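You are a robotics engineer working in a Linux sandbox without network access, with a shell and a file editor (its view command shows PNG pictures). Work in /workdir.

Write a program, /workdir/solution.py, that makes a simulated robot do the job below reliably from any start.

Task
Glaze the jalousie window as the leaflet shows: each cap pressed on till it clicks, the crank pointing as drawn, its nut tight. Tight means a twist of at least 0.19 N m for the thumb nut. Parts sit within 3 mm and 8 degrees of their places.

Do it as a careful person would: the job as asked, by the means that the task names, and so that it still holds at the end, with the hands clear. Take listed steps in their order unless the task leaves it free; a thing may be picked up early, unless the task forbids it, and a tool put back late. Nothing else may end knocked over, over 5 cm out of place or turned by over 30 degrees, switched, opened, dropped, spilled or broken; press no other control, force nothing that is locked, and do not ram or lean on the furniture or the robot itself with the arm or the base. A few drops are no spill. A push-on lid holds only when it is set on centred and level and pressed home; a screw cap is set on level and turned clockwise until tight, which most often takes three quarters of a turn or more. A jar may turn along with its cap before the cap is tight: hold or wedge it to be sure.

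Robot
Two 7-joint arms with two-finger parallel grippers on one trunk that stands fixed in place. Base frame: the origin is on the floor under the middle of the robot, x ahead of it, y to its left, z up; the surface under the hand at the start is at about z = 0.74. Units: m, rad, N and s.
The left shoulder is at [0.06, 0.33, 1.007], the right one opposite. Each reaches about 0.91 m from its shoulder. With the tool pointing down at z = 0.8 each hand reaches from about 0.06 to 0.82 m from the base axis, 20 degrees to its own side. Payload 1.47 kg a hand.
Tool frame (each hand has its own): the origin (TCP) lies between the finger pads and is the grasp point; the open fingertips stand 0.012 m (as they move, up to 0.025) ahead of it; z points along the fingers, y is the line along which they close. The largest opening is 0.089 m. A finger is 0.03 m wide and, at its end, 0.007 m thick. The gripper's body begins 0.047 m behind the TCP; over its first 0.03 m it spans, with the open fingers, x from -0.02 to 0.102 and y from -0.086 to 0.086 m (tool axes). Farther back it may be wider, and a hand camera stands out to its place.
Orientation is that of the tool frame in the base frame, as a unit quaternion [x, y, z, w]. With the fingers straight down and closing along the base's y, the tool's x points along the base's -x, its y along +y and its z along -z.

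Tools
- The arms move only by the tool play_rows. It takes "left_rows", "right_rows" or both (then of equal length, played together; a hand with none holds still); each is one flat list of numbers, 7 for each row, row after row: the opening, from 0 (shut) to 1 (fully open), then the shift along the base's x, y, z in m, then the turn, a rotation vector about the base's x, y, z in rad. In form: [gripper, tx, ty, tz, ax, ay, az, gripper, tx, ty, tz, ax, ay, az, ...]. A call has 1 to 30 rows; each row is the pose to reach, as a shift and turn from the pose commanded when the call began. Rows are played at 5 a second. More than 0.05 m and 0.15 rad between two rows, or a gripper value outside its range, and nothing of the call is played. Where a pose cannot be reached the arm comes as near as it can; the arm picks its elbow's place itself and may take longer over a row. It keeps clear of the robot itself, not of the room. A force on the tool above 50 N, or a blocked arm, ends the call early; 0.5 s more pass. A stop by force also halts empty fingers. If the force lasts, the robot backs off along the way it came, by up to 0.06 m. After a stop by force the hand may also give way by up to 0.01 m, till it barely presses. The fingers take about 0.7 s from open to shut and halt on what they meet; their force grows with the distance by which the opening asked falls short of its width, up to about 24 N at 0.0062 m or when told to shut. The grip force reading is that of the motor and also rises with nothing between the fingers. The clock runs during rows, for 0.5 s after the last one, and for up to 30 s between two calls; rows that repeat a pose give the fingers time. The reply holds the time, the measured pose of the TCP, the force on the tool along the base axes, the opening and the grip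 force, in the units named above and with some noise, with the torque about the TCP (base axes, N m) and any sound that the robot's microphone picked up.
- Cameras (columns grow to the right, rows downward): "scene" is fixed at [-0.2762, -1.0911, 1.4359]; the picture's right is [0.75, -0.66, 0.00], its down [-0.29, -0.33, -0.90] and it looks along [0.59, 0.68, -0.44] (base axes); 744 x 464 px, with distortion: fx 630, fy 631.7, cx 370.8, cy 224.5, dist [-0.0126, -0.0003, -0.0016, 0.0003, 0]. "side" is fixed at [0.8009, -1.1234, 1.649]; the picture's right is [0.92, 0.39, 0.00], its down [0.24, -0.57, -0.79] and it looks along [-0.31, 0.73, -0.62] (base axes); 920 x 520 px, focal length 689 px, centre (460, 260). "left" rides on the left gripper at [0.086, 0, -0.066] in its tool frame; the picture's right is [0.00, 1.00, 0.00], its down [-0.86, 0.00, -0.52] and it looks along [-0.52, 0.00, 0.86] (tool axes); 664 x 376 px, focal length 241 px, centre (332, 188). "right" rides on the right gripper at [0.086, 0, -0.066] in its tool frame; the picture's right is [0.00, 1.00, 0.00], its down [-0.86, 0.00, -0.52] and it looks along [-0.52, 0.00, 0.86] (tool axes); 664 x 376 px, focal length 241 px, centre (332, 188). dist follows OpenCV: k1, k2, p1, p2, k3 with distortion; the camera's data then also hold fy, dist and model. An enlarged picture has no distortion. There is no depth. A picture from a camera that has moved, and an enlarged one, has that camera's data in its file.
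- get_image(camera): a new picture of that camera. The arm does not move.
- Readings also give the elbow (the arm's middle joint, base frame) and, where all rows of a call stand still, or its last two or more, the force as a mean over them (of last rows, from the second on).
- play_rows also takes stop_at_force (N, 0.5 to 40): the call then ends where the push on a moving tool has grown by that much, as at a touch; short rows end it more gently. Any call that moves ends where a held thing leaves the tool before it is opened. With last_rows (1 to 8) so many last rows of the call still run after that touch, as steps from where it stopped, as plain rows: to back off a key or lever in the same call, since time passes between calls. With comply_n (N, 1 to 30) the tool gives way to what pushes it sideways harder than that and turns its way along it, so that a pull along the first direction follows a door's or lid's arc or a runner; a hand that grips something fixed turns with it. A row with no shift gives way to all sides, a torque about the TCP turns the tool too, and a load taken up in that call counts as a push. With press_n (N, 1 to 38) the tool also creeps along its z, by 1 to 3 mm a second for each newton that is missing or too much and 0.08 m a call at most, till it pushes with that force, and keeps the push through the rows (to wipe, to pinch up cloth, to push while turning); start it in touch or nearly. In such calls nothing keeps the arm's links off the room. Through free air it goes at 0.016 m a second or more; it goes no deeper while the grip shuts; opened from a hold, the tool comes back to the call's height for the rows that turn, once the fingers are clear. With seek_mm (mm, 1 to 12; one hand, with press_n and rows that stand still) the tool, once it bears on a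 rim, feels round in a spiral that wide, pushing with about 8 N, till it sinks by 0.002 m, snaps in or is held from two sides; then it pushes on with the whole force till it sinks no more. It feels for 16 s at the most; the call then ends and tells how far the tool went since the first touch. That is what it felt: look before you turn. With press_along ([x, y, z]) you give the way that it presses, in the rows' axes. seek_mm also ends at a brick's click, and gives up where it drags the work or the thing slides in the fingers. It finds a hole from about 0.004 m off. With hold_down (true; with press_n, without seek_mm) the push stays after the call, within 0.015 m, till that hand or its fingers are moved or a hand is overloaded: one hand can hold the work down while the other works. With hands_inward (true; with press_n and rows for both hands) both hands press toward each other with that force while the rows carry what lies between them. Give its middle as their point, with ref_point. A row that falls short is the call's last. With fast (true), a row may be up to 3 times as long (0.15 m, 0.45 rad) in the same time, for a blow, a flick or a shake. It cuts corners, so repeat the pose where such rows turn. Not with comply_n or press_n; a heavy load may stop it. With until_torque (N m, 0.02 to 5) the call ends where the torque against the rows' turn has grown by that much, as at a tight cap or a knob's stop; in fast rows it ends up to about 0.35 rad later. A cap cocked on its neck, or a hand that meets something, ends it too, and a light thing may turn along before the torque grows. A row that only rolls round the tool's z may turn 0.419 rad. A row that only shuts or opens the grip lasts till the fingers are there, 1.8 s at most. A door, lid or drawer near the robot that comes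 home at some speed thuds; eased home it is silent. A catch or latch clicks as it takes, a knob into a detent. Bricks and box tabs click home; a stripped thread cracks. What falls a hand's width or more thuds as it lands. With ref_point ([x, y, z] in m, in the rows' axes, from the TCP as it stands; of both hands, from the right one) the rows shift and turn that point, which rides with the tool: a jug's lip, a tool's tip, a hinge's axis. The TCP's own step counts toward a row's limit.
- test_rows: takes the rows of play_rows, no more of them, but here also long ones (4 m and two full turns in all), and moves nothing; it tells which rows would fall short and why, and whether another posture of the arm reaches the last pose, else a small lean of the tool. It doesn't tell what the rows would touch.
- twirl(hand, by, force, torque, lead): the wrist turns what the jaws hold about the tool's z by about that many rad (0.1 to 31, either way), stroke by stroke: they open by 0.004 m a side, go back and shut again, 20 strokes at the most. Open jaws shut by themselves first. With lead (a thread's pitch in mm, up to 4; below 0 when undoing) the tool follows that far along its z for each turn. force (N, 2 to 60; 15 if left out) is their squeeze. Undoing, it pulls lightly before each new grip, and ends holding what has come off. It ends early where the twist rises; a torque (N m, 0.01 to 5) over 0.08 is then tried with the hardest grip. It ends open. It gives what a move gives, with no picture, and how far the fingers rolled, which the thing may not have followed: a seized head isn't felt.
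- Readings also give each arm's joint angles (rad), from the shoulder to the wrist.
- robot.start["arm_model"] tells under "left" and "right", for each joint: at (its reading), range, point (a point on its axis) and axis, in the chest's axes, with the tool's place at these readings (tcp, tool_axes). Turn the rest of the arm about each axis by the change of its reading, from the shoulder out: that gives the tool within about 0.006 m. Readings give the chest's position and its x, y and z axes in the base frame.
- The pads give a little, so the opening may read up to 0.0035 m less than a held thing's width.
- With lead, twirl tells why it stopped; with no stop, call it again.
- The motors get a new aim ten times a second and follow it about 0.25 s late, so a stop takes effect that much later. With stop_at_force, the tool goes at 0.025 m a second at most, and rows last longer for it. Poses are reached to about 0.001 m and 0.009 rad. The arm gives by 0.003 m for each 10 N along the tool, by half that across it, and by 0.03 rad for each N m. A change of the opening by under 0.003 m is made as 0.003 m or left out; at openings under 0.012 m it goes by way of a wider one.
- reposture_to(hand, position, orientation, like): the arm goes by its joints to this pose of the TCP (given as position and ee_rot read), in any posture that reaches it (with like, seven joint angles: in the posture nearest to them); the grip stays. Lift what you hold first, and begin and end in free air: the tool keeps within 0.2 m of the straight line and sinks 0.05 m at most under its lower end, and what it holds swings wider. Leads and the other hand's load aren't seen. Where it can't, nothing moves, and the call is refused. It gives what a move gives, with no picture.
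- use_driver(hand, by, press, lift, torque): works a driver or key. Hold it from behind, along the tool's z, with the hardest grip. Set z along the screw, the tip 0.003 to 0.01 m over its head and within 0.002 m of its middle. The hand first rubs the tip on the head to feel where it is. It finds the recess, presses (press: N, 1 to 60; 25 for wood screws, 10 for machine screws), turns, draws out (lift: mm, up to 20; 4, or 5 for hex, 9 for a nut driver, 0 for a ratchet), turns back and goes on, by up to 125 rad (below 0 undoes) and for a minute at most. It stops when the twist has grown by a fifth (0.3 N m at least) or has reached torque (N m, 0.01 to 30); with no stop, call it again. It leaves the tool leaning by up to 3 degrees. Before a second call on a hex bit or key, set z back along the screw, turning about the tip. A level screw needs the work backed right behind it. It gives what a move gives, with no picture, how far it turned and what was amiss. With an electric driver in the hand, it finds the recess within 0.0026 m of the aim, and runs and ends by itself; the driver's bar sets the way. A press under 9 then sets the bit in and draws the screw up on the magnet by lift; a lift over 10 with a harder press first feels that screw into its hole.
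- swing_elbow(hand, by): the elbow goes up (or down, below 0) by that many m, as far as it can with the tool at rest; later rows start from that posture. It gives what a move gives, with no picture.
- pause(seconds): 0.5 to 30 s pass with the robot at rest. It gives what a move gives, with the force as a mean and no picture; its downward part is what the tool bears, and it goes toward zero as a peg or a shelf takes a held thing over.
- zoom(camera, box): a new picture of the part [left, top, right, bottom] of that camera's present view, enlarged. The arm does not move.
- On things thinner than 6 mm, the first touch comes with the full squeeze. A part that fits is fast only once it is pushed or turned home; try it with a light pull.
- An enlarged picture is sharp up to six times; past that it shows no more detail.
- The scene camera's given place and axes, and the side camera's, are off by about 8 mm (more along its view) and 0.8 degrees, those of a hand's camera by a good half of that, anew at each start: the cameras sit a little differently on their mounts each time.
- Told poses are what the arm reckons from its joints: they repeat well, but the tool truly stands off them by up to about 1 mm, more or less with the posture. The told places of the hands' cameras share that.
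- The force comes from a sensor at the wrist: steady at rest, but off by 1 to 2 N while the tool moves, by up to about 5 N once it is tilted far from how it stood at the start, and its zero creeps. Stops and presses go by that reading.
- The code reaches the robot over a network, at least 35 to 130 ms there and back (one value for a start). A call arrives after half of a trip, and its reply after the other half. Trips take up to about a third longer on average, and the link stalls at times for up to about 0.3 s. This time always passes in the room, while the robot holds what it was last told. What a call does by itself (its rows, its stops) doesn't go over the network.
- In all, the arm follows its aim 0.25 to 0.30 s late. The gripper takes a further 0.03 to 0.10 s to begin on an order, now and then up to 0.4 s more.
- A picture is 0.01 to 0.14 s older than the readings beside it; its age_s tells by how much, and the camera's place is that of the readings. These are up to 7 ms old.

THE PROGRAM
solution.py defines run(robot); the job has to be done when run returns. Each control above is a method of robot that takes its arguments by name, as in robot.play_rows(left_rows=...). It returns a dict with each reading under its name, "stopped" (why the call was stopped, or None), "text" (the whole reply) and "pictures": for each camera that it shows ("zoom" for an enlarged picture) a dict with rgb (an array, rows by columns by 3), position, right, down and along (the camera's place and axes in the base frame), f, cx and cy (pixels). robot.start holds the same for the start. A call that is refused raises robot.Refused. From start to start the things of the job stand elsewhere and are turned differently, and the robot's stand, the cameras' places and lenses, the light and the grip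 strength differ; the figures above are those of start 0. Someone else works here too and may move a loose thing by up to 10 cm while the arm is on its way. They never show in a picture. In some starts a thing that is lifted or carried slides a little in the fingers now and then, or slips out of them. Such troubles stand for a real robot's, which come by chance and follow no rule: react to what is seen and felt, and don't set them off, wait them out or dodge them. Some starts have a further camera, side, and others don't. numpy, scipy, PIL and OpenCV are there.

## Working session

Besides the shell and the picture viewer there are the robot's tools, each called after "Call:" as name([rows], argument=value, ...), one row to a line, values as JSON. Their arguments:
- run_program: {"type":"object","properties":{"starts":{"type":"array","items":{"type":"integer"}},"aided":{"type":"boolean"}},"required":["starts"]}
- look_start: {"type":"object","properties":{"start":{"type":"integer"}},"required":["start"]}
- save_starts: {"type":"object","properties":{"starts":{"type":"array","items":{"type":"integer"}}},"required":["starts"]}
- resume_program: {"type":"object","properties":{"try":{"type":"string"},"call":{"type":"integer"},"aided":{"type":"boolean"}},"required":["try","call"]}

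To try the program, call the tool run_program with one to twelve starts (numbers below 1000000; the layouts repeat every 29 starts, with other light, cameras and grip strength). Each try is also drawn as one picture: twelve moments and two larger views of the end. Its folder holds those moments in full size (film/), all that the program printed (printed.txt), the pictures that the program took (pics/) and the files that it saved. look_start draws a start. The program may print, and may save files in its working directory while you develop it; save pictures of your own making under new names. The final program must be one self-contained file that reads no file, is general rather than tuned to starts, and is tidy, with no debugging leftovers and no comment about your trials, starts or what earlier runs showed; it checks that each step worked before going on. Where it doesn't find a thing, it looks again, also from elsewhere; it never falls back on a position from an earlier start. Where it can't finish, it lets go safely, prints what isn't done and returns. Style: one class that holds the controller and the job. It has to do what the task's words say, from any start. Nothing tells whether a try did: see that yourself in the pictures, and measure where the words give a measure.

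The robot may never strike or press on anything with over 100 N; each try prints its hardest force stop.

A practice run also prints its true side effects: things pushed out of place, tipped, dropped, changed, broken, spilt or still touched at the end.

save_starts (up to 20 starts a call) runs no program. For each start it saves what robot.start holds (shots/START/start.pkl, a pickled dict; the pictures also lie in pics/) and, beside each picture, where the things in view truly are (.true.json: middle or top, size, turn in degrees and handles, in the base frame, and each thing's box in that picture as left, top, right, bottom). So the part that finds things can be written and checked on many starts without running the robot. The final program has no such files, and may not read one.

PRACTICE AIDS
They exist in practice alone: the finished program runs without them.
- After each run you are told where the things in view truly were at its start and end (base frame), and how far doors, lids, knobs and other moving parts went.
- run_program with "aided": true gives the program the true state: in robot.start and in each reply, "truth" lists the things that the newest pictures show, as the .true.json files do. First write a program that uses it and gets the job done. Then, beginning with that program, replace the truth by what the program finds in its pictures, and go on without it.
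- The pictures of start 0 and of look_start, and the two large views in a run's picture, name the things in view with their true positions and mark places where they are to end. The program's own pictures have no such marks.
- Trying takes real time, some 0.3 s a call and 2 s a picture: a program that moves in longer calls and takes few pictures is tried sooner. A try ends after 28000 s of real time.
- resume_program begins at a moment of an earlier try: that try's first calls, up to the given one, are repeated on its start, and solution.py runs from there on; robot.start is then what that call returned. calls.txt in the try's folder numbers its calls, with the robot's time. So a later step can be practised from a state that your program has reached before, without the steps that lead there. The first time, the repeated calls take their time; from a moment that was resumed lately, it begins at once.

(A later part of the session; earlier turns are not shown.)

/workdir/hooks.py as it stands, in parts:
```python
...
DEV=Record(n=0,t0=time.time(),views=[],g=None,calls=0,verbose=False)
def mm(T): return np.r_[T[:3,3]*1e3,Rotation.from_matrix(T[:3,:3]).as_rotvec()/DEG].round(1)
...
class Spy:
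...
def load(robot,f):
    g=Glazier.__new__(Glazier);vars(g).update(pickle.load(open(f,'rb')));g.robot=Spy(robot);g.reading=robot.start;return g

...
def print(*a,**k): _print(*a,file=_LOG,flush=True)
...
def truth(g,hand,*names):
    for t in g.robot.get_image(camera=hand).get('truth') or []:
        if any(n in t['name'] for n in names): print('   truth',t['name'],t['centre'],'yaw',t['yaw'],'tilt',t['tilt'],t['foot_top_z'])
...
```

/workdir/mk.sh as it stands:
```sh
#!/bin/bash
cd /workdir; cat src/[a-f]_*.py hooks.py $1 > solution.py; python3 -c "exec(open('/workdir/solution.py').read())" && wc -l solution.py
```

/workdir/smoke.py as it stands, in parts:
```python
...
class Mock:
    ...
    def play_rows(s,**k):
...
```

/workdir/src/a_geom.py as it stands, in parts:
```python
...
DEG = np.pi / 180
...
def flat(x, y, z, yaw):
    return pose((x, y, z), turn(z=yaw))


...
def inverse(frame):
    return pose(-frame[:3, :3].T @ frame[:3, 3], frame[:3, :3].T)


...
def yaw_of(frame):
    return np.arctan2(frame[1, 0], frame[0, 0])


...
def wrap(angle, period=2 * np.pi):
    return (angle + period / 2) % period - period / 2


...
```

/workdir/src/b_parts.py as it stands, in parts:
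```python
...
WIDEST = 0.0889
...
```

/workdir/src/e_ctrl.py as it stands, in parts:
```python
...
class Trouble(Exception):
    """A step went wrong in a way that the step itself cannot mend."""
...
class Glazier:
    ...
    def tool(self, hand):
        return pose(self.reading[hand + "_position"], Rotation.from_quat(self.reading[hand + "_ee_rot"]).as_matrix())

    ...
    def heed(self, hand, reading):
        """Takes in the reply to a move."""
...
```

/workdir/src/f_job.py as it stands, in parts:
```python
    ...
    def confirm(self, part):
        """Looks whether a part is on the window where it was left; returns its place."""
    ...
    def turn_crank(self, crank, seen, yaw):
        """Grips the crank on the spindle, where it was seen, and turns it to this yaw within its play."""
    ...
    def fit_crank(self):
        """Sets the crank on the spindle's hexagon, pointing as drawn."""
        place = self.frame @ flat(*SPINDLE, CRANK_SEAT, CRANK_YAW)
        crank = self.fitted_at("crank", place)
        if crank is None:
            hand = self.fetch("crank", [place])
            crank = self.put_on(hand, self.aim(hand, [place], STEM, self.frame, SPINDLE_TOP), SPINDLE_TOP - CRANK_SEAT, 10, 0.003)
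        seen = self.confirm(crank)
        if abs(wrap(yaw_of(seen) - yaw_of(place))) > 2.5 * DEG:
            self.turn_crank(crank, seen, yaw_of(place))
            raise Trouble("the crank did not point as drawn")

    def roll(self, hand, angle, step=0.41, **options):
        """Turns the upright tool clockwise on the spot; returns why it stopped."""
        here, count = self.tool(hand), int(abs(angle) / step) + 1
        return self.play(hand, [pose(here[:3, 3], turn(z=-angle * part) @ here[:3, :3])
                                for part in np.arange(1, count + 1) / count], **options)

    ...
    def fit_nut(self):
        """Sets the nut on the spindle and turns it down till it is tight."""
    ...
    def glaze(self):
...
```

```bash
cd /workdir; python3 - <<'E'
p='src/f_job.py';s=open(p).read()
old=s[s.index('        seen = self.confirm(crank)'):s.index('    def roll(')]
s=s.replace(old,'''        for allowed in (2.5 * DEG, 4 * DEG, 5 * DEG):
            seen = self.confirm(crank)
            if abs(wrap(yaw_of(seen) - yaw_of(place))) < allowed:
                return
            self.turn_crank(crank, seen, yaw_of(place))
        raise Trouble("the crank does not point as drawn")

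''')
open(p,'w').write(s)
E
cat > e12.py <<'E'
@guarded
def run(robot):
    g=load(robot,'/workdir/runs/036_start40/the_crank.pkl');DEV.verbose=1
    g.fit_crank();truth(g,'right','crank');DEV.verbose=0
    g.fit_nut();truth(g,'right','crank','nut')
E
./mk.sh e12.py
```

```text
1843 solution.py
```

Call:
resume_program(try="036_start40", call=536, aided=true)

```text
start 40: the program ran to its end; ended at 764 s after 3 calls; force stops 0; side effects: none; picture: runs/039_start40/film.png
truly, at the start (base frame, m): green slat middle [0.735, 0.32, 0.798], turned -64.0 degrees; green slat middle [0.771, 0.248, 0.798], turned -64.0 degrees; frosted slat middle [0.717, 0.355, 0.798], turned -64.0 degrees; frosted slat middle [0.753, 0.284, 0.798], turned -64.0 degrees; window crank middle [0.568, -0.039, 0.757], turned 50.0 degrees; clip cap middle [0.723, -0.354, 0.748], turned -137.0 degrees; clip cap middle [0.643, -0.093, 0.748], turned -113.0 degrees; clip cap middle [0.484, -0.298, 0.748], turned 179.0 degrees; clip cap middle [0.773, -0.243, 0.748], turned -110.0 degrees; clip cap middle [0.811, -0.102, 0.748], turned -21.0 degrees; clip cap middle [0.664, -0.587, 0.748], turned 180.0 degrees; clip cap middle [0.693, -0.226, 0.748], turned -163.0 degrees; clip cap middle [0.641, -0.291, 0.748], turned 78.0 degrees; thumb nut middle [0.49, -0.513, 0.747], turned 95.0 degrees
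truly, at the end (base frame, m): green slat middle [0.615, 0.021, 0.804], turned -90.0 degrees; green slat middle [0.615, 0.109, 0.804], turned -90.0 degrees; frosted slat middle [0.615, -0.157, 0.804], turned -90.0 degrees; frosted slat middle [0.614, -0.068, 0.804], turned -90.0 degrees; window crank middle [0.551, -0.357, 0.757], turned -30.0 degrees; clip cap middle [0.721, -0.157, 0.863], turned -91.0 degrees; clip cap middle [0.721, 0.11, 0.863], turned -90.0 degrees; clip cap middle [0.509, -0.068, 0.863], turned 90.0 degrees; clip cap middle [0.721, -0.068, 0.863], turned -91.0 degrees; clip cap middle [0.509, 0.021, 0.863], turned -91.0 degrees; clip cap middle [0.509, 0.11, 0.863], turned -90.0 degrees; clip cap middle [0.721, 0.021, 0.863], turned -90.0 degrees; clip cap middle [0.645, -0.317, 0.748], turned 78.0 degrees; thumb nut middle [0.49, -0.513, 0.747], turned 95.0 degrees
ank();truth(g,'right','crank');DEV.verbose=0
    ~~~~~~~~~~~^^
  File "solution.py", line 1632, in fit_crank
    seen = self.confirm(crank)
  File "solution.py", line 1576, in confirm
    raise Trouble(f"the {part.kind} is not where it was put")
<run_path>.Trouble: the crank is not where it was put

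real 388
```

```bash
cd /workdir; W=150 ./lg
```

```text
 [2] t=763.9 {'fast': True} []
 fit#1 [3] confirm m0.13 n192 d [-1.1 -0.2 -0.8 0.5 -2.2 -3.6]
Traceback (most recent call last):
 File "solution.py", line 1817, in run
 try: f(robot)
 ~^^^^^^^
 File "solution.py", line 1842, in run
 g.fit_crank();truth(g,'right','crank');DEV.verbose=0
 ~~~~~~~~~~~^^
 File "solution.py", line 1632, in fit_crank
 seen = self.confirm(crank)
 File "solution.py", line 1576, in confirm
 raise Trouble(f"the {part.kind} is not where it was put")
<run_path>.Trouble: the crank is not where it was put
```

```bash
cd /workdir; for f in $(grep -l 'left the tool' runs/*/log.txt runs/*/printed.txt 2>/dev/null); do grep -B6 -A1 'left the tool' $f | grep -E 'take|lifted|left the tool|slip' | sed -e 's/; the commanded.*one//' -e 's/  */ /g' | cut -c1-130 | sed "s|^|$(dirname $f | cut -d/ -f2) |"; done; ls runs | wc -l
```

```text
009_start0  fit#21 [95] take_slat m0.49 n132 d [ 1.4 -0.5 -0.1 0.2 -0. -0.3]
009_start0  [102] play_rows {} STOP stopped in row 4 (left hand): the held thing left the tool []
009_start0  File "solution.py", line 1119, in take_slat
009_start0 <run_path>.Trouble: the left hand did not get through: stopped in row 4 (left hand): the held thing left the tool
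011_start0  fit#1 [95] take_slat m0.39 n72 d [ 0.5 0.2 -0. -0. 0. 0. ]
011_start0  [101] play_rows {'fast': False} STOP stopped in row 4 (left hand): the held thing left the tool []
011_start0 TROUBLE the left hand did not get through: stopped in row 4 (left hand): the held thing left the tool
011_start0  fit#2 [107] take_slat m0.55 n132 d [ 0.9 0.4 -0. 0.4 -0. -0. ]
013_start0  take [45] crank at [ 315.5 -286.6 -7.7] right cost 0.8 pitch 20 slide 0 w 24 open 38 head -8
013_start0  [53] play_rows {'fast': False} STOP stopped in row 1 (right hand): the held thing left the tool []
014_start0  take [45] crank at [ 315.5 -286.6 -7.7] right cost 0.8 pitch 20 slide 0 w 24 open 38 head -8
014_start0  [51] play_rows {'fast': False} STOP stopped in row 1 (right hand): the held thing left the tool []
014_start0 TROUBLE the crank slipped from the fingers
015_start0  take [76] nut at [ 543.1 -528.9 -0. ] right cost 0.0 pitch 0 slide 0 w 25 open 39 head -15
015_start0  [83] play_rows {'fast': True} STOP stopped in row 11 (right hand): the held thing left the tool ['heard: thud']
029_start6  take [442] cap at [ 679.9 -193.2 -2.5] right cost 3.2 pitch 20 slide -8 w 23 open 37 head 87
029_start6  lifted t= 545.4 23.0 28.1 [-0.6, -0.4, -0.1]
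029_start6  [454] t=551.7 play_rows {'stop_at_force': 2.5} STOP stopped in row 16 (right hand): the held thing left the tool []
029_start6 near cap 4: the cap slipped from the fingers
029_start7  take [393] crank at [ 630.8 -546.8 31.5] right cost 0.2 pitch 20 slide 0 w 24 open 38 head -149
029_start7  lifted t= 484.0 24.5 27.9 [0.9, -1.3, -0.3]
029_start7  [403] t=487.9 play_rows {'fast': True} STOP stopped in row 16 (right hand): the held thing left the tool ['heard: thud']
029_start7 the crank: the crank slipped from the fingers
030_start39  take [90] cap at [ 491.4 -172.1 140.1] right cost 3.0 pitch 40 slide 0 w 20 open 38 head 152
030_start39  [98] t=95.9 play_rows {'fast': False} STOP stopped in row 1 (right hand): the held thing left the tool []
030_start39 clearing the frame: the cap slipped from the fingers
030_start39  take [530] crank at [ 473.7 -507.2 -124. ] right cost 0.2 pitch 20 slide 0 w 24 open 38 head 56
030_start39  lifted t= 647.8 24.4 28.3 [0.1, 0.5, 0.7]
030_start39  [539] t=650.3 play_rows {'fast': True} STOP stopped in row 10 (right hand): the held thing left the tool ['heard: thud']
030_start39 the crank: the crank slipped from the fingers
030_start41  take [423] nut at [485.3 -20.4 0. ] right cost 0.1 pitch 0 slide 0 w 25 open 39 head 75
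030_start41  lifted t= 505.7 24.9 1.2 [-0.4, 0.4, -0.2]
030_start41  [432] t=506.6 play_rows {'fast': True} STOP stopped in row 1 (right hand): the held thing left the tool []
030_start41 the thumb nut: the nut slipped from the fingers
030_start43  fit#58 [164] take_slat m0.32 n72 d [-0.4 -0.2 -0.1 -0. -0. 0.3]
030_start43  [170] t=196.0 play_rows {'fast': False} STOP stopped in row 4 (left hand): the held thing left the tool []
030_start43 slat 2: the slat slipped from the fingers
034_start40  take [295] ready cap lie 0 skew 0 floor 4 at [ 723.3 -355.4 133.1] right cost 0.6 pitch 30 slide 0 w 20 open 34 head -47
034_start40  lifted t= 420.1 19.2 1.4 [-0.1, 0.2, -0.5]
034_start40  [307] t=421.0 play_rows {'fast': True} STOP stopped in row 1 (right hand): the held thing left the tool []
034_start40 far cap 1: the cap slipped from the fingers
036_start29  take [70] any cap lie 0 skew 0 floor 4 at [428.8 -58. 100.6] right cost 1.3 pitch 20 slide 4 w 20 open 34 head 101
036_start29  lifted t= 90.6 19.8 2.9 [-0.9, 0.4, -1.4]
036_start29  [81] t=98.1 play_rows {'fast': True} STOP stopped in row 6 (right hand): the held thing left the tool ['heard: thud']
036_start29 clearing the frame: the cap slipped from the fingers
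036_start29  take [332] ready cap lie 0 skew 0 floor 4 at [ 428.7 -266.4 90.4] right cost 0.6 pitch 20 slide 4 w 20 open 34 head -90
036_start29  lifted t= 444.1 19.8 27.2 [1.1, -0.8, 0.3]
036_start29  [344] t=453.3 play_rows {'fast': True} STOP stopped in row 12 (right hand): the held thing left the tool ['heard: thud']
036_start29 near cap 1: the cap slipped from the fingers
036_start31  take [79] any cap lie 0 skew 0 floor 4 at [409.3 30. 130.7] right cost 3.8 pitch -20 slide 4 w 23 open 37 head 41
036_start31  lifted t= 100.2 22.9 27.7 [0.4, 0.3, 0.0]
036_start31  [90] t=104.5 play_rows {'fast': True} STOP stopped in row 18 (right hand): the held thing left the tool ['heard: thud']
036_start31 clearing the frame: the cap slipped from the fingers
036_start32  take [53] any crank lie 0 skew 0 floor 2 at [609.1 88.1 38. ] right cost 0.0 pitch 20 slide 0 w 24 open 38 head 38
036_start32  [62] t=67.7 play_rows {'fast': False} STOP stopped in row 1 (right hand): the held thing left the tool []
036_start32 clearing the frame: the crank slipped from the fingers
036_start33  take [262] ready cap lie 0 skew 0 floor 4 at [ 505.6 -306.4 80.7] left cost 0.6 pitch 30 slide 0 w 20 open 34 head -99
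036_start33  [271] t=362.0 play_rows {'fast': False} STOP stopped in row 1 (left hand): the held thing left the tool []
036_start33 far cap 1: the cap slipped from the fingers
009_start0 <run_path>.Trouble: the left hand did not get through: stopped in row 4 (left hand): the held thing left the tool
86
```

```bash
cd /workdir; cat > inject.py <<'E'
import random
INJ=Record(rng=None,carry=0,drops=set(),armed=False)
_take2=Glazier.take
def take(s,plan,ready=False):
    _take2(s,plan,ready)
    if ready:
        INJ.carry+=1;INJ.armed=INJ.carry in INJ.drops or plan.part.kind in INJ.drops;INJ.drops.discard(plan.part.kind)
Glazier.take=take
_play=Glazier.play
def play(s,hand,poses,**o):
    if INJ.armed and hand in s.load and o.get('fast') and len(poses)>5:
        INJ.armed=False;k=INJ.rng.randint(len(poses)//2,len(poses)-1)
        rows=np.reshape(s.rows(hand,poses[:k+1])[hand+'_rows'],(-1,7));rows[max(0,k-2):,0]=(s.load[hand].width+.012)/WIDEST
        s.reading=s.robot.play_rows(**{hand+'_rows':rows.ravel().tolist()},**o)
        r=dict(s.robot.play_rows(**{hand+'_rows':[0.]*7}));r['stopped']='the held thing left the tool'
        print('INJECT drop',s.load[hand].kind,'at',mm(inverse(s.frame)@s.tool(hand))[:3]);return s.heed(hand,r)
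    return _play(s,hand,poses,**o)
Glazier.play=play
_aim=Glazier.aim
def aim(s,hand,*a):
    seat=_aim(s,hand,*a)
    if s.load[hand].kind=='crank' and INJ.skew: print('INJECT skew',INJ.skew);seat=seat@flat(0,0,0,INJ.skew*DEG);INJ.skew=0
    return seat
Glazier.aim=aim
@guarded
def run(robot):
    INJ.rng=r=random.Random(str(robot.start['right_joint angles'])+str(robot.start['pictures']['scene']['rgb'][:5,:5].tolist()))
    INJ.drops={r.randint(1,8),r.choice(['crank','nut'])};INJ.skew=r.choice([-5,5,4,0]);print('INJECT plan',INJ.drops,INJ.skew)
    Glazier(Spy(robot)).glaze()
E
./mk.sh inject.py
```

```text
1867 solution.py
```

Call:
run_program(starts=[58,59,60,61,63,66,69,71])

```text
start 58: the program ran to its end; ended at 1663 s after 1200 calls; force stops 0; side effects: none; picture: runs/040_start58/film.png
truly, at the start (base frame, m): green slat middle [0.49, 0.353, 0.798], turned -105.0 degrees; green slat middle [0.47, 0.276, 0.798], turned -105.0 degrees; frosted slat middle [0.501, 0.392, 0.798], turned -105.0 degrees; frosted slat middle [0.48, 0.315, 0.798], turned -105.0 degrees; window crank middle [0.346, -0.29, 0.757], turned -8.0 degrees; clip cap middle [0.43, -0.058, 0.748], turned -169.0 degrees; clip cap middle [0.469, 0.018, 0.748], turned 69.0 degrees; clip cap middle [0.664, -0.385, 0.748], turned 147.0 degrees; clip cap middle [0.573, -0.29, 0.748], turned 19.0 degrees; clip cap middle [0.378, -0.396, 0.748], turned -85.0 degrees; clip cap middle [0.525, -0.263, 0.748], turned -26.0 degrees; clip cap middle [0.518, -0.022, 0.748], turned -7.0 degrees; clip cap middle [0.642, -0.029, 0.748], turned -114.0 degrees; thumb nut middle [0.545, -0.528, 0.747], turned -17.0 degrees; slat holder middle [0.485, 0.334, 0.76], turned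 -105.0 degrees
truly, at the end (base frame, m): green slat middle [0.465, 0.071, 0.804], turned -90.0 degrees; green slat middle [0.464, 0.16, 0.804], turned -90.0 degrees; frosted slat middle [0.466, -0.107, 0.804], turned -90.0 degrees; frosted slat middle [0.465, -0.019, 0.804], turned -90.0 degrees; window crank middle [0.385, -0.202, 0.812], turned -34.0 degrees; clip cap middle [0.359, 0.071, 0.863], turned 89.0 degrees; clip cap middle [0.359, -0.107, 0.863], turned 91.0 degrees; clip cap middle [0.571, 0.16, 0.863], turned 90.0 degrees; clip cap middle [0.571, 0.071, 0.863], turned 90.0 degrees; clip cap middle [0.571, -0.107, 0.863], turned -91.0 degrees; clip cap middle [0.359, 0.16, 0.863], turned -90.0 degrees; clip cap middle [0.571, -0.018, 0.863], turned -90.0 degrees; clip cap middle [0.359, -0.018, 0.863], turned -90.0 degrees; thumb nut middle [0.43, -0.266, 0.752], turned 180.0 degrees; slat holder middle [0.485, 0.334, 0.76], turned -105.0 degrees
real 1414

start 59: the program ran to its end; ended at 865 s after 664 calls; force stops 0; side effects: none; picture: runs/040_start59/film.png
truly, at the start (base frame, m): green slat middle [0.559, 0.49, 0.798], turned -113.0 degrees; green slat middle [0.527, 0.417, 0.798], turned -113.0 degrees; frosted slat middle [0.575, 0.527, 0.798], turned -113.0 degrees; frosted slat middle [0.543, 0.454, 0.798], turned -113.0 degrees; window crank middle [0.465, 0.207, 0.757], turned 173.0 degrees; clip cap middle [0.413, -0.024, 0.748], turned 153.0 degrees; clip cap middle [0.662, -0.294, 0.748], turned -124.0 degrees; clip cap middle [0.506, 0.081, 0.748], turned 70.0 degrees; clip cap middle [0.31, -0.155, 0.748], turned 55.0 degrees; clip cap middle [0.442, -0.219, 0.748], turned 173.0 degrees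; clip cap middle [0.586, -0.181, 0.748], turned -4.0 degrees; clip cap middle [0.569, -0.002, 0.748], turned -89.0 degrees; clip cap middle [0.684, -0.249, 0.748], turned 158.0 degrees; thumb nut middle [0.302, -0.234, 0.747], turned -103.0 degrees; slat holder middle [0.551, 0.472, 0.76], turned -113.0 degrees; leaflet middle [0.794, 0.127, 0.873], turned -88.0 degrees
truly, at the end (base frame, m): green slat middle [0.416, 0.221, 0.804], turned -90.0 degrees; green slat middle [0.416, 0.31, 0.804], turned -90.0 degrees; frosted slat middle [0.416, 0.043, 0.804], turned -90.0 degrees; frosted slat middle [0.416, 0.132, 0.804], turned -90.0 degrees; window crank middle [0.376, -0.141, 0.749], turned -3.0 degrees; clip cap middle [0.521, 0.043, 0.863], turned 90.0 degrees; clip cap middle [0.309, 0.043, 0.863], turned -90.0 degrees; clip cap middle [0.309, 0.132, 0.863], turned -90.0 degrees; clip cap middle [0.309, 0.31, 0.863], turned 90.0 degrees; clip cap middle [0.521, 0.132, 0.863], turned 90.0 degrees; clip cap middle [0.521, 0.31, 0.863], turned 90.0 degrees; clip cap middle [0.309, 0.221, 0.863], turned -90.0 degrees; clip cap middle [0.521, 0.221, 0.863], turned 90.0 degrees; thumb nut middle [0.302, -0.234, 0.747], turned -103.0 degrees; slat holder middle [0.551, 0.473, 0.76], turned -114.0 degrees
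real 820

start 60: the program ran to its end; ended at 1596 s after 1178 calls; force stops 0; side effects: none; picture: runs/040_start60/film.png
truly, at the start (base frame, m): green slat middle [0.427, 0.565, 0.798], turned -77.0 degrees; green slat middle [0.444, 0.487, 0.798], turned -77.0 degrees; frosted slat middle [0.418, 0.604, 0.798], turned -77.0 degrees; frosted slat middle [0.435, 0.526, 0.798], turned -77.0 degrees; window crank middle [0.52, 0.115, 0.757], turned -124.0 degrees; clip cap middle [0.411, 0.031, 0.748], turned -140.0 degrees; clip cap middle [0.673, -0.326, 0.748], turned 95.0 degrees; clip cap middle [0.462, -0.128, 0.748], turned -104.0 degrees; clip cap middle [0.3, 0.0, 0.748], turned 101.0 degrees; clip cap middle [0.322, -0.272, 0.748], turned 56.0 degrees; clip cap middle [0.576, -0.328, 0.748], turned -94.0 degrees; clip cap middle [0.517, 0.034, 0.748], turned -66.0 degrees; clip cap middle [0.399, -0.107, 0.748], turned -116.0 degrees; thumb nut middle [0.622, -0.06, 0.747], turned 12.0 degrees; slat holder middle [0.431, 0.546, 0.76], turned -77.0 degrees
truly, at the end (base frame, m): green slat middle [0.466, 0.271, 0.804], turned -90.0 degrees; green slat middle [0.465, 0.36, 0.804], turned -90.0 degrees; frosted slat middle [0.465, 0.093, 0.804], turned -90.0 degrees; frosted slat middle [0.465, 0.181, 0.804], turned -90.0 degrees; window crank middle [0.387, 0.0, 0.811], turned -30.0 degrees; clip cap middle [0.359, 0.182, 0.863], turned 90.0 degrees; clip cap middle [0.571, 0.182, 0.863], turned 90.0 degrees; clip cap middle [0.571, 0.271, 0.863], turned -90.0 degrees; clip cap middle [0.359, 0.271, 0.863], turned 90.0 degrees; clip cap middle [0.571, 0.36, 0.863], turned 90.0 degrees; clip cap middle [0.359, 0.36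, 0.863], turned -90.0 degrees; clip cap middle [0.359, 0.093, 0.863], turned 90.0 degrees; clip cap middle [0.571, 0.093, 0.863], turned -91.0 degrees; thumb nut middle [0.431, -0.066, 0.752], turned 180.0 degrees; slat holder middle [0.431, 0.545, 0.76], turned -77.0 degrees
real 1375

start 61: the program ran to its end; ended at 1149 s after 837 calls; force stops 0; side effects: jl nut on the floor; picture: runs/040_start61/film.png
truly, at the start (base frame, m): green slat middle [0.529, 0.464, 0.798], turned -97.0 degrees; green slat middle [0.519, 0.384, 0.798], turned -97.0 degrees; frosted slat middle [0.534, 0.503, 0.798], turned -97.0 degrees; frosted slat middle [0.524, 0.424, 0.798], turned -97.0 degrees; window crank middle [0.632, 0.106, 0.757], turned 38.0 degrees; clip cap middle [0.737, -0.049, 0.748], turned -58.0 degrees; clip cap middle [0.54, -0.167, 0.748], turned 18.0 degrees; clip cap middle [0.771, -0.097, 0.748], turned 126.0 degrees; clip cap middle [0.649, -0.209, 0.748], turned -11.0 degrees; clip cap middle [0.54, 0.029, 0.748], turned 117.0 degrees; clip cap middle [0.489, -0.012, 0.748], turned -52.0 degrees; clip cap middle [0.643, -0.051, 0.748], turned 18.0 degrees; clip cap middle [0.488, -0.208, 0.748], turned -143.0 degrees; thumb nut middle [0.579, -0.283, 0.747], turned 138.0 degrees; slat holder middle [0.526, 0.444, 0.76], turned -97.0 degrees
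truly, at the end (base frame, m): green slat middle [0.566, 0.17, 0.804], turned -90.0 degrees; green slat middle [0.566, 0.261, 0.804], turned -90.0 degrees; frosted slat middle [0.566, -0.007, 0.804], turned -90.0 degrees; frosted slat middle [0.566, 0.083, 0.804], turned -90.0 degrees; window crank middle [0.487, -0.099, 0.812], turned -28.0 degrees; clip cap middle [0.671, 0.082, 0.863], turned -90.0 degrees; clip cap middle [0.671, -0.007, 0.863], turned -90.0 degrees; clip cap middle [0.459, 0.082, 0.863], turned 90.0 degrees; clip cap middle [0.459, 0.171, 0.863], turned 91.0 degrees; clip cap middle [0.459, -0.007, 0.863], turned 90.0 degrees; clip cap middle [0.671, 0.26, 0.863], turned -90.0 degrees; clip cap middle [0.459, 0.26, 0.863], turned -90.0 degrees; clip cap middle [0.671, 0.171, 0.863], turned -90.0 degrees; thumb nut middle [-0.7, -0.997, 0.013], turned -148.0 degrees; slat holder middle [0.526, 0.444, 0.76], turned -97.0 degrees
real 1015

start 63: the program ran to its end; ended at 1201 s after 930 calls; force stops 0; side effects: jl cap2 on the floor; picture: runs/040_start63/film.png
truly, at the start (base frame, m): green slat middle [0.554, 0.463, 0.798], turned -85.0 degrees; green slat middle [0.561, 0.383, 0.798], turned -85.0 degrees; frosted slat middle [0.551, 0.503, 0.798], turned -85.0 degrees; frosted slat middle [0.558, 0.423, 0.798], turned -85.0 degrees; window crank middle [0.718, -0.195, 0.757], turned -82.0 degrees; clip cap middle [0.495, 0.136, 0.748], turned -17.0 degrees; clip cap middle [0.478, -0.476, 0.748], turned -44.0 degrees; clip cap middle [0.726, -0.317, 0.748], turned 13.0 degrees; clip cap middle [0.493, -0.088, 0.748], turned 110.0 degrees; clip cap middle [0.451, -0.302, 0.748], turned 72.0 degrees;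 clip cap middle [0.598, -0.123, 0.748], turned 25.0 degrees; clip cap middle [0.46, -0.029, 0.748], turned 73.0 degrees; clip cap middle [0.771, -0.257, 0.748], turned -66.0 degrees; thumb nut middle [0.585, -0.247, 0.747], turned -56.0 degrees
truly, at the end (base frame, m): green slat middle [0.516, 0.122, 0.804], turned -90.0 degrees; green slat middle [0.516, 0.211, 0.804], turned -90.0 degrees; frosted slat middle [0.516, -0.056, 0.804], turned -90.0 degrees; frosted slat middle [0.516, 0.033, 0.804], turned -90.0 degrees; window crank middle [0.47, -0.255, 0.757], turned -30.0 degrees; clip cap middle [0.621, 0.032, 0.863], turned -90.0 degrees; clip cap middle [0.409, 0.032, 0.863], turned -90.0 degrees; clip cap middle [0.01, -0.328, 0.01], turned -97.0 degrees; clip cap middle [0.621, -0.057, 0.863], turned 90.0 degrees; clip cap middle [0.409, 0.121, 0.863], turned 90.0 degrees; clip cap middle [0.621, 0.121, 0.863], turned -90.0 degrees; clip cap middle [0.409, 0.21, 0.863], turned -90.0 degrees; clip cap middle [0.621, 0.21, 0.863], turned -90.0 degrees; thumb nut middle [0.585, -0.247, 0.747], turned -56.0 degrees; slat holder middle [0.556, 0.444, 0.76], turned -85.0 degrees
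real 1077

start 66: the program ran to its end; ended at 936 s after 687 calls; force stops 0; side effects: none; picture: runs/040_start66/film.png
truly, at the start (base frame, m): green slat middle [0.469, 0.346, 0.798], turned -69.0 degrees; green slat middle [0.497, 0.271, 0.798], turned -69.0 degrees; frosted slat middle [0.455, 0.383, 0.798], turned -69.0 degrees; frosted slat middle [0.483, 0.309, 0.798], turned -69.0 degrees; window crank middle [0.532, -0.17, 0.757], turned -162.0 degrees; clip cap middle [0.572, -0.531, 0.748], turned -11.0 degrees; clip cap middle [0.756, -0.411, 0.748], turned -75.0 degrees; clip cap middle [0.607, -0.261, 0.748], turned -138.0 degrees; clip cap middle [0.3, -0.217, 0.748], turned 133.0 degrees; clip cap middle [0.506, -0.058, 0.748], turned -98.0 degrees; clip cap middle [0.436, -0.014, 0.748], turned -105.0 degrees; clip cap middle [0.468, -0.114, 0.748], turned -84.0 degrees; clip cap middle [0.548, -0.252, 0.748], turned -76.0 degrees; thumb nut middle [0.411, -0.092, 0.747], turned -179.0 degrees; slat holder middle [0.476, 0.327, 0.76], turned -69.0 degrees
truly, at the end (base frame, m): green slat middle [0.466, 0.071, 0.804], turned -90.0 degrees; green slat middle [0.465, 0.161, 0.804], turned -90.0 degrees; frosted slat middle [0.466, -0.107, 0.804], turned -90.0 degrees; frosted slat middle [0.465, -0.018, 0.804], turned -90.0 degrees; window crank middle [0.385, -0.2, 0.813], turned -31.0 degrees; clip cap middle [0.571, 0.071, 0.863], turned 90.0 degrees; clip cap middle [0.571, 0.16, 0.863], turned -90.0 degrees; clip cap middle [0.571, -0.018, 0.863], turned 90.0 degrees; clip cap middle [0.359, -0.018, 0.863], turned 90.0 degrees; clip cap middle [0.571, -0.107, 0.863], turned 90.0 degrees; clip cap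 middle [0.359, 0.071, 0.863], turned 90.0 degrees; clip cap middle [0.359, 0.16, 0.863], turned -91.0 degrees; clip cap middle [0.359, -0.107, 0.863], turned -89.0 degrees; thumb nut middle [0.36, -0.185, 0.815], turned 78.0 degrees; slat holder middle [0.476, 0.328, 0.76], turned -70.0 degrees
real 839

start 69: the program ran to its end; ended at 820 s after 606 calls; force stops 0; side effects: none; picture: runs/040_start69/film.png
truly, at the start (base frame, m): green slat middle [0.735, 0.32, 0.798], turned -64.0 degrees; green slat middle [0.771, 0.248, 0.798], turned -64.0 degrees; frosted slat middle [0.717, 0.355, 0.798], turned -64.0 degrees; frosted slat middle [0.753, 0.284, 0.798], turned -64.0 degrees; window crank middle [0.568, -0.039, 0.757], turned 50.0 degrees; clip cap middle [0.723, -0.354, 0.748], turned -137.0 degrees; clip cap middle [0.643, -0.093, 0.748], turned -113.0 degrees; clip cap middle [0.484, -0.298, 0.748], turned 179.0 degrees; clip cap middle [0.773, -0.243, 0.748], turned -110.0 degrees; clip cap middle [0.811, -0.102, 0.748], turned -21.0 degrees; clip cap middle [0.664, -0.587, 0.748], turned 180.0 degrees; clip cap middle [0.693, -0.226, 0.748], turned -163.0 degrees; clip cap middle [0.641, -0.291, 0.748], turned 78.0 degrees; thumb nut middle [0.49, -0.513, 0.747], turned 95.0 degrees
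truly, at the end (base frame, m): green slat middle [0.615, 0.02, 0.804], turned -90.0 degrees; green slat middle [0.616, 0.11, 0.804], turned -90.0 degrees; frosted slat middle [0.616, -0.158, 0.804], turned -90.0 degrees; frosted slat middle [0.616, -0.069, 0.804], turned -90.0 degrees; window crank middle [0.562, -0.348, 0.75], turned 60.0 degrees; clip cap middle [0.721, 0.11, 0.863], turned -90.0 degrees; clip cap middle [0.721, -0.068, 0.863], turned 90.0 degrees; clip cap middle [0.509, 0.021, 0.863], turned 90.0 degrees; clip cap middle [0.509, 0.11, 0.863], turned -90.0 degrees; clip cap middle [0.721, -0.157, 0.863], turned -91.0 degrees; clip cap middle [0.721, 0.021, 0.863], turned -91.0 degrees; clip cap middle [0.509, -0.068, 0.863], turned -91.0 degrees; clip cap middle [0.509, -0.157, 0.863], turned 90.0 degrees; thumb nut middle [0.49, -0.513, 0.747], turned 95.0 degrees
real 747

start 71: the program ran to its end; ended at 967 s after 766 calls; force stops 0; side effects: jl nut on the floor; picture: runs/040_start71/film.png
truly, at the start (base frame, m): green slat middle [0.58, 0.388, 0.798], turned -89.0 degrees; green slat middle [0.582, 0.308, 0.798], turned -89.0 degrees; frosted slat middle [0.579, 0.428, 0.798], turned -89.0 degrees; frosted slat middle [0.581, 0.348, 0.798], turned -89.0 degrees; window crank middle [0.704, -0.337, 0.757], turned -130.0 degrees; clip cap middle [0.691, -0.154, 0.748], turned -4.0 degrees; clip cap middle [0.596, 0.017, 0.748], turned 82.0 degrees; clip cap middle [0.613, -0.407, 0.748], turned 169.0 degrees; clip cap middle [0.596, -0.298, 0.748], turned -154.0 degrees; clip cap middle [0.596, -0.077, 0.748], turned -89.0 degrees; clip cap middle [0.578, -0.184, 0.748], turned -131.0 degrees; clip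 cap middle [0.661, -0.026, 0.748], turned 155.0 degrees; clip cap middle [0.754, -0.526, 0.748], turned -47.0 degrees; thumb nut middle [0.49, -0.392, 0.747], turned -120.0 degrees; slat holder middle [0.58, 0.368, 0.76], turned -89.0 degrees
truly, at the end (base frame, m): green slat middle [0.615, 0.071, 0.804], turned -90.0 degrees; green slat middle [0.616, 0.16, 0.804], turned -90.0 degrees; frosted slat middle [0.615, -0.108, 0.804], turned -90.0 degrees; frosted slat middle [0.615, -0.019, 0.804], turned -90.0 degrees; window crank middle [0.537, -0.2, 0.811], turned -30.0 degrees; clip cap middle [0.509, 0.071, 0.863], turned -90.0 degrees; clip cap middle [0.509, 0.16, 0.863], turned 90.0 degrees; clip cap middle [0.721, -0.018, 0.863], turned 90.0 degrees; clip cap middle [0.509, -0.107, 0.863], turned 90.0 degrees; clip cap middle [0.509, -0.018, 0.863], turned -91.0 degrees; clip cap middle [0.721, -0.107, 0.863], turned -90.0 degrees; clip cap middle [0.721, 0.16, 0.863], turned -89.0 degrees; clip cap middle [0.721, 0.071, 0.863], turned -90.0 degrees; thumb nut middle [0.285, -0.365, 0.007], turned -47.0 degrees; slat holder middle [0.58, 0.368, 0.76], turned -89.0 degrees
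real 876
```

```bash
cd /workdir; W=130 ./sm 040 | grep -v 'held thing left'
```

```text
### 040_start58  == the_thumb_nut: call 1195 t=1660 real=1412
INJECT plan {'nut', 6} 0
 [342] t=456.8 play_rows {'fast': True} ['heard: thud']
INJECT drop cap at [-56.4 -90.4 184.9]
near cap 2: the cap slipped from the fingers
 [532] t=725.2 play_rows {'fast': True} ['heard: thud']
INJECT drop nut at [-130. -172.8 153. ]
the thumb nut: the nut slipped from the fingers
the thumb nut: the fingers did not shut on the nut
the thumb nut: the fingers did not shut on the nut
the thumb nut: the nut cannot be gripped the right way
the thumb nut: no part that is needed is in sight and in reach
the thumb nut: the nut cannot be gripped the right way
the thumb nut: the nut cannot be gripped the right way
the thumb nut: the nut cannot be gripped the right way
Not done: the thumb nut
### 040_start59  == the_crank: call 659 t=864 real=820
INJECT plan {4, 'crank'} 4
clearing the frame: a cap is no longer where it lay
 [360] t=485.8 play_rows {'fast': True} ['heard: thud']
INJECT drop cap at [ 167. -195.9 184.6]
far cap 4: the cap slipped from the fingers
INJECT drop crank at [ -80.8 -194.7 184.7]
the crank: the crank slipped from the fingers
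the crank: no part that is needed is in sight and in reach
the crank: a crank is no longer where it lay
the crank: a crank is no longer where it lay
the crank: a crank is no longer where it lay
the crank: a crank is no longer where it lay
the crank: a crank is no longer where it lay
the crank: 1.138924606084815 is not a number from 0 to 1
clearing the hands: 1.138924606084815 is not a number from 0 to 1
clearing the hands: 1.138924606084815 is not a number from 0 to 1
clearing the hands: 1.138924606084815 is not a number from 0 to 1
Not done: the crank, the thumb nut
### 040_start60  == the_thumb_nut: call 1176 t=1592 real=1374
INJECT plan {'nut', 7} -5
 [354] t=451.9 play_rows {'fast': True} ['heard: thud']
INJECT drop cap at [-105.3 -42.6 166.6]
near cap 3: the cap slipped from the fingers
INJECT skew -5
 [480] t=634.3 play_rows {'fast': True} ['heard: thud']
INJECT drop nut at [-123. -197.9 184.8]
the thumb nut: the nut slipped from the fingers
the thumb nut: the nut cannot be gripped the right way
the thumb nut: no part that is needed is in sight and in reach
the thumb nut: the nut cannot be gripped the right way
the thumb nut: the nut cannot be gripped the right way
the thumb nut: the nut cannot be gripped the right way
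the thumb nut: no part that is needed is in sight and in reach
the thumb nut: no part that is needed is in sight and in reach
Not done: the thumb nut
### 040_start61  == the_thumb_nut: call 835 t=1146 real=1013
INJECT plan {'nut', 4} 5
clearing the frame: a cap is no longer where it lay
 [387] t=562.9 play_rows {'fast': True} ['heard: thud']
INJECT drop cap at [ 72.6 -104.3 184.7]
far cap 4: the cap slipped from the fingers
INJECT skew 5
 [541] t=784.3 play_rows {'fast': True} ['heard: thud, thud, thud']
INJECT drop nut at [-130.4 -180.5 119.9]
the thumb nut: the nut slipped from the fingers
the thumb nut: a nut is no longer where it lay
the thumb nut: no part that is needed is in sight and in reach
the thumb nut: no part that is needed is in sight and in reach
the thumb nut: a nut is no longer where it lay
the thumb nut: no part that is needed is in sight and in reach
the thumb nut: a nut is no longer where it lay
the thumb nut: no part that is needed is in sight and in reach
Not done: the thumb nut
### 040_start63  == near_cap_4: call 925 t=1198 real=1075
INJECT plan {1, 'nut'} 5
clearing the frame: the cap slipped from the fingers
INJECT drop cap at [ 30. -99.4 185.1]
far cap 1: the cap slipped from the fingers
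far cap 3: the cap slipped from the fingers
near cap 4: the cap slipped from the fingers
near cap 4: no part that is needed is in sight and in reach
near cap 4: no part that is needed is in sight and in reach
near cap 4: no part that is needed is in sight and in reach
near cap 4: no part that is needed is in sight and in reach
near cap 4: no part that is needed is in sight and in reach
near cap 4: no part that is needed is in sight and in reach
near cap 4: no part that is needed is in sight and in reach
Not done: near cap 4, the crank, the thumb nut
### 040_start66  == the_thumb_nut: call 681 t=931 real=836
INJECT plan {8, 'nut'} 0
 [440] t=587.1 play_rows {'fast': True} ['heard: thud']
INJECT drop cap at [-105.3 -134.6 166.1]
near cap 4: the cap slipped from the fingers
 [577] t=784.9 play_rows {'fast': True} ['heard: thud']
INJECT drop nut at [ -66.4 -224.6 185.7]
the thumb nut: the nut slipped from the fingers
The window is glazed.
### 040_start69  == the_crank: call 596 t=819 real=747
INJECT plan {'crank', 3} 0
 [349] t=485.7 play_rows {'fast': True} ['heard: thud']
INJECT drop cap at [ 58.2 -111.3 184.9]
far cap 3: the cap slipped from the fingers
 [567] t=780.4 play_rows {'fast': True} ['heard: thud']
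INJECT drop crank at [-131.6 -191.9 154.2]
the crank: the crank slipped from the fingers
the crank: 1.138924606084815 is not a number from 0 to 1
the crank: 1.138924606084815 is not a number from 0 to 1
the crank: 1.138924606084815 is not a number from 0 to 1
the crank: 1.138924606084815 is not a number from 0 to 1
the crank: 1.138924606084815 is not a number from 0 to 1
the crank: 1.138924606084815 is not a number from 0 to 1
the crank: 1.138924606084815 is not a number from 0 to 1
clearing the hands: 1.138924606084815 is not a number from 0 to 1
clearing the hands: 1.138924606084815 is not a number from 0 to 1
clearing the hands: 1.138924606084815 is not a number from 0 to 1
Not done: the crank, the thumb nut
### 040_start71  == the_thumb_nut: call 760 t=960 real=872
INJECT plan {4, 'nut'} 0
 [335] t=442.1 play_rows {'fast': True} ['heard: thud']
INJECT drop cap at [ 77.1 -101.6 184.7]
far cap 4: the cap slipped from the fingers
 [521] t=695.0 play_rows {'fast': True} ['heard: thud, thud']
INJECT drop nut at [-129.5 -226.2 185.4]
the thumb nut: the nut slipped from the fingers
the thumb nut: a nut is no longer where it lay
the thumb nut: a nut is no longer where it lay
the thumb nut: no part that is needed is in sight and in reach
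the thumb nut: no part that is needed is in sight and in reach
the thumb nut: no part that is needed is in sight and in reach
the thumb nut: no part that is needed is in sight and in reach
the thumb nut: a nut is no longer where it lay
Not done: the thumb nut
```

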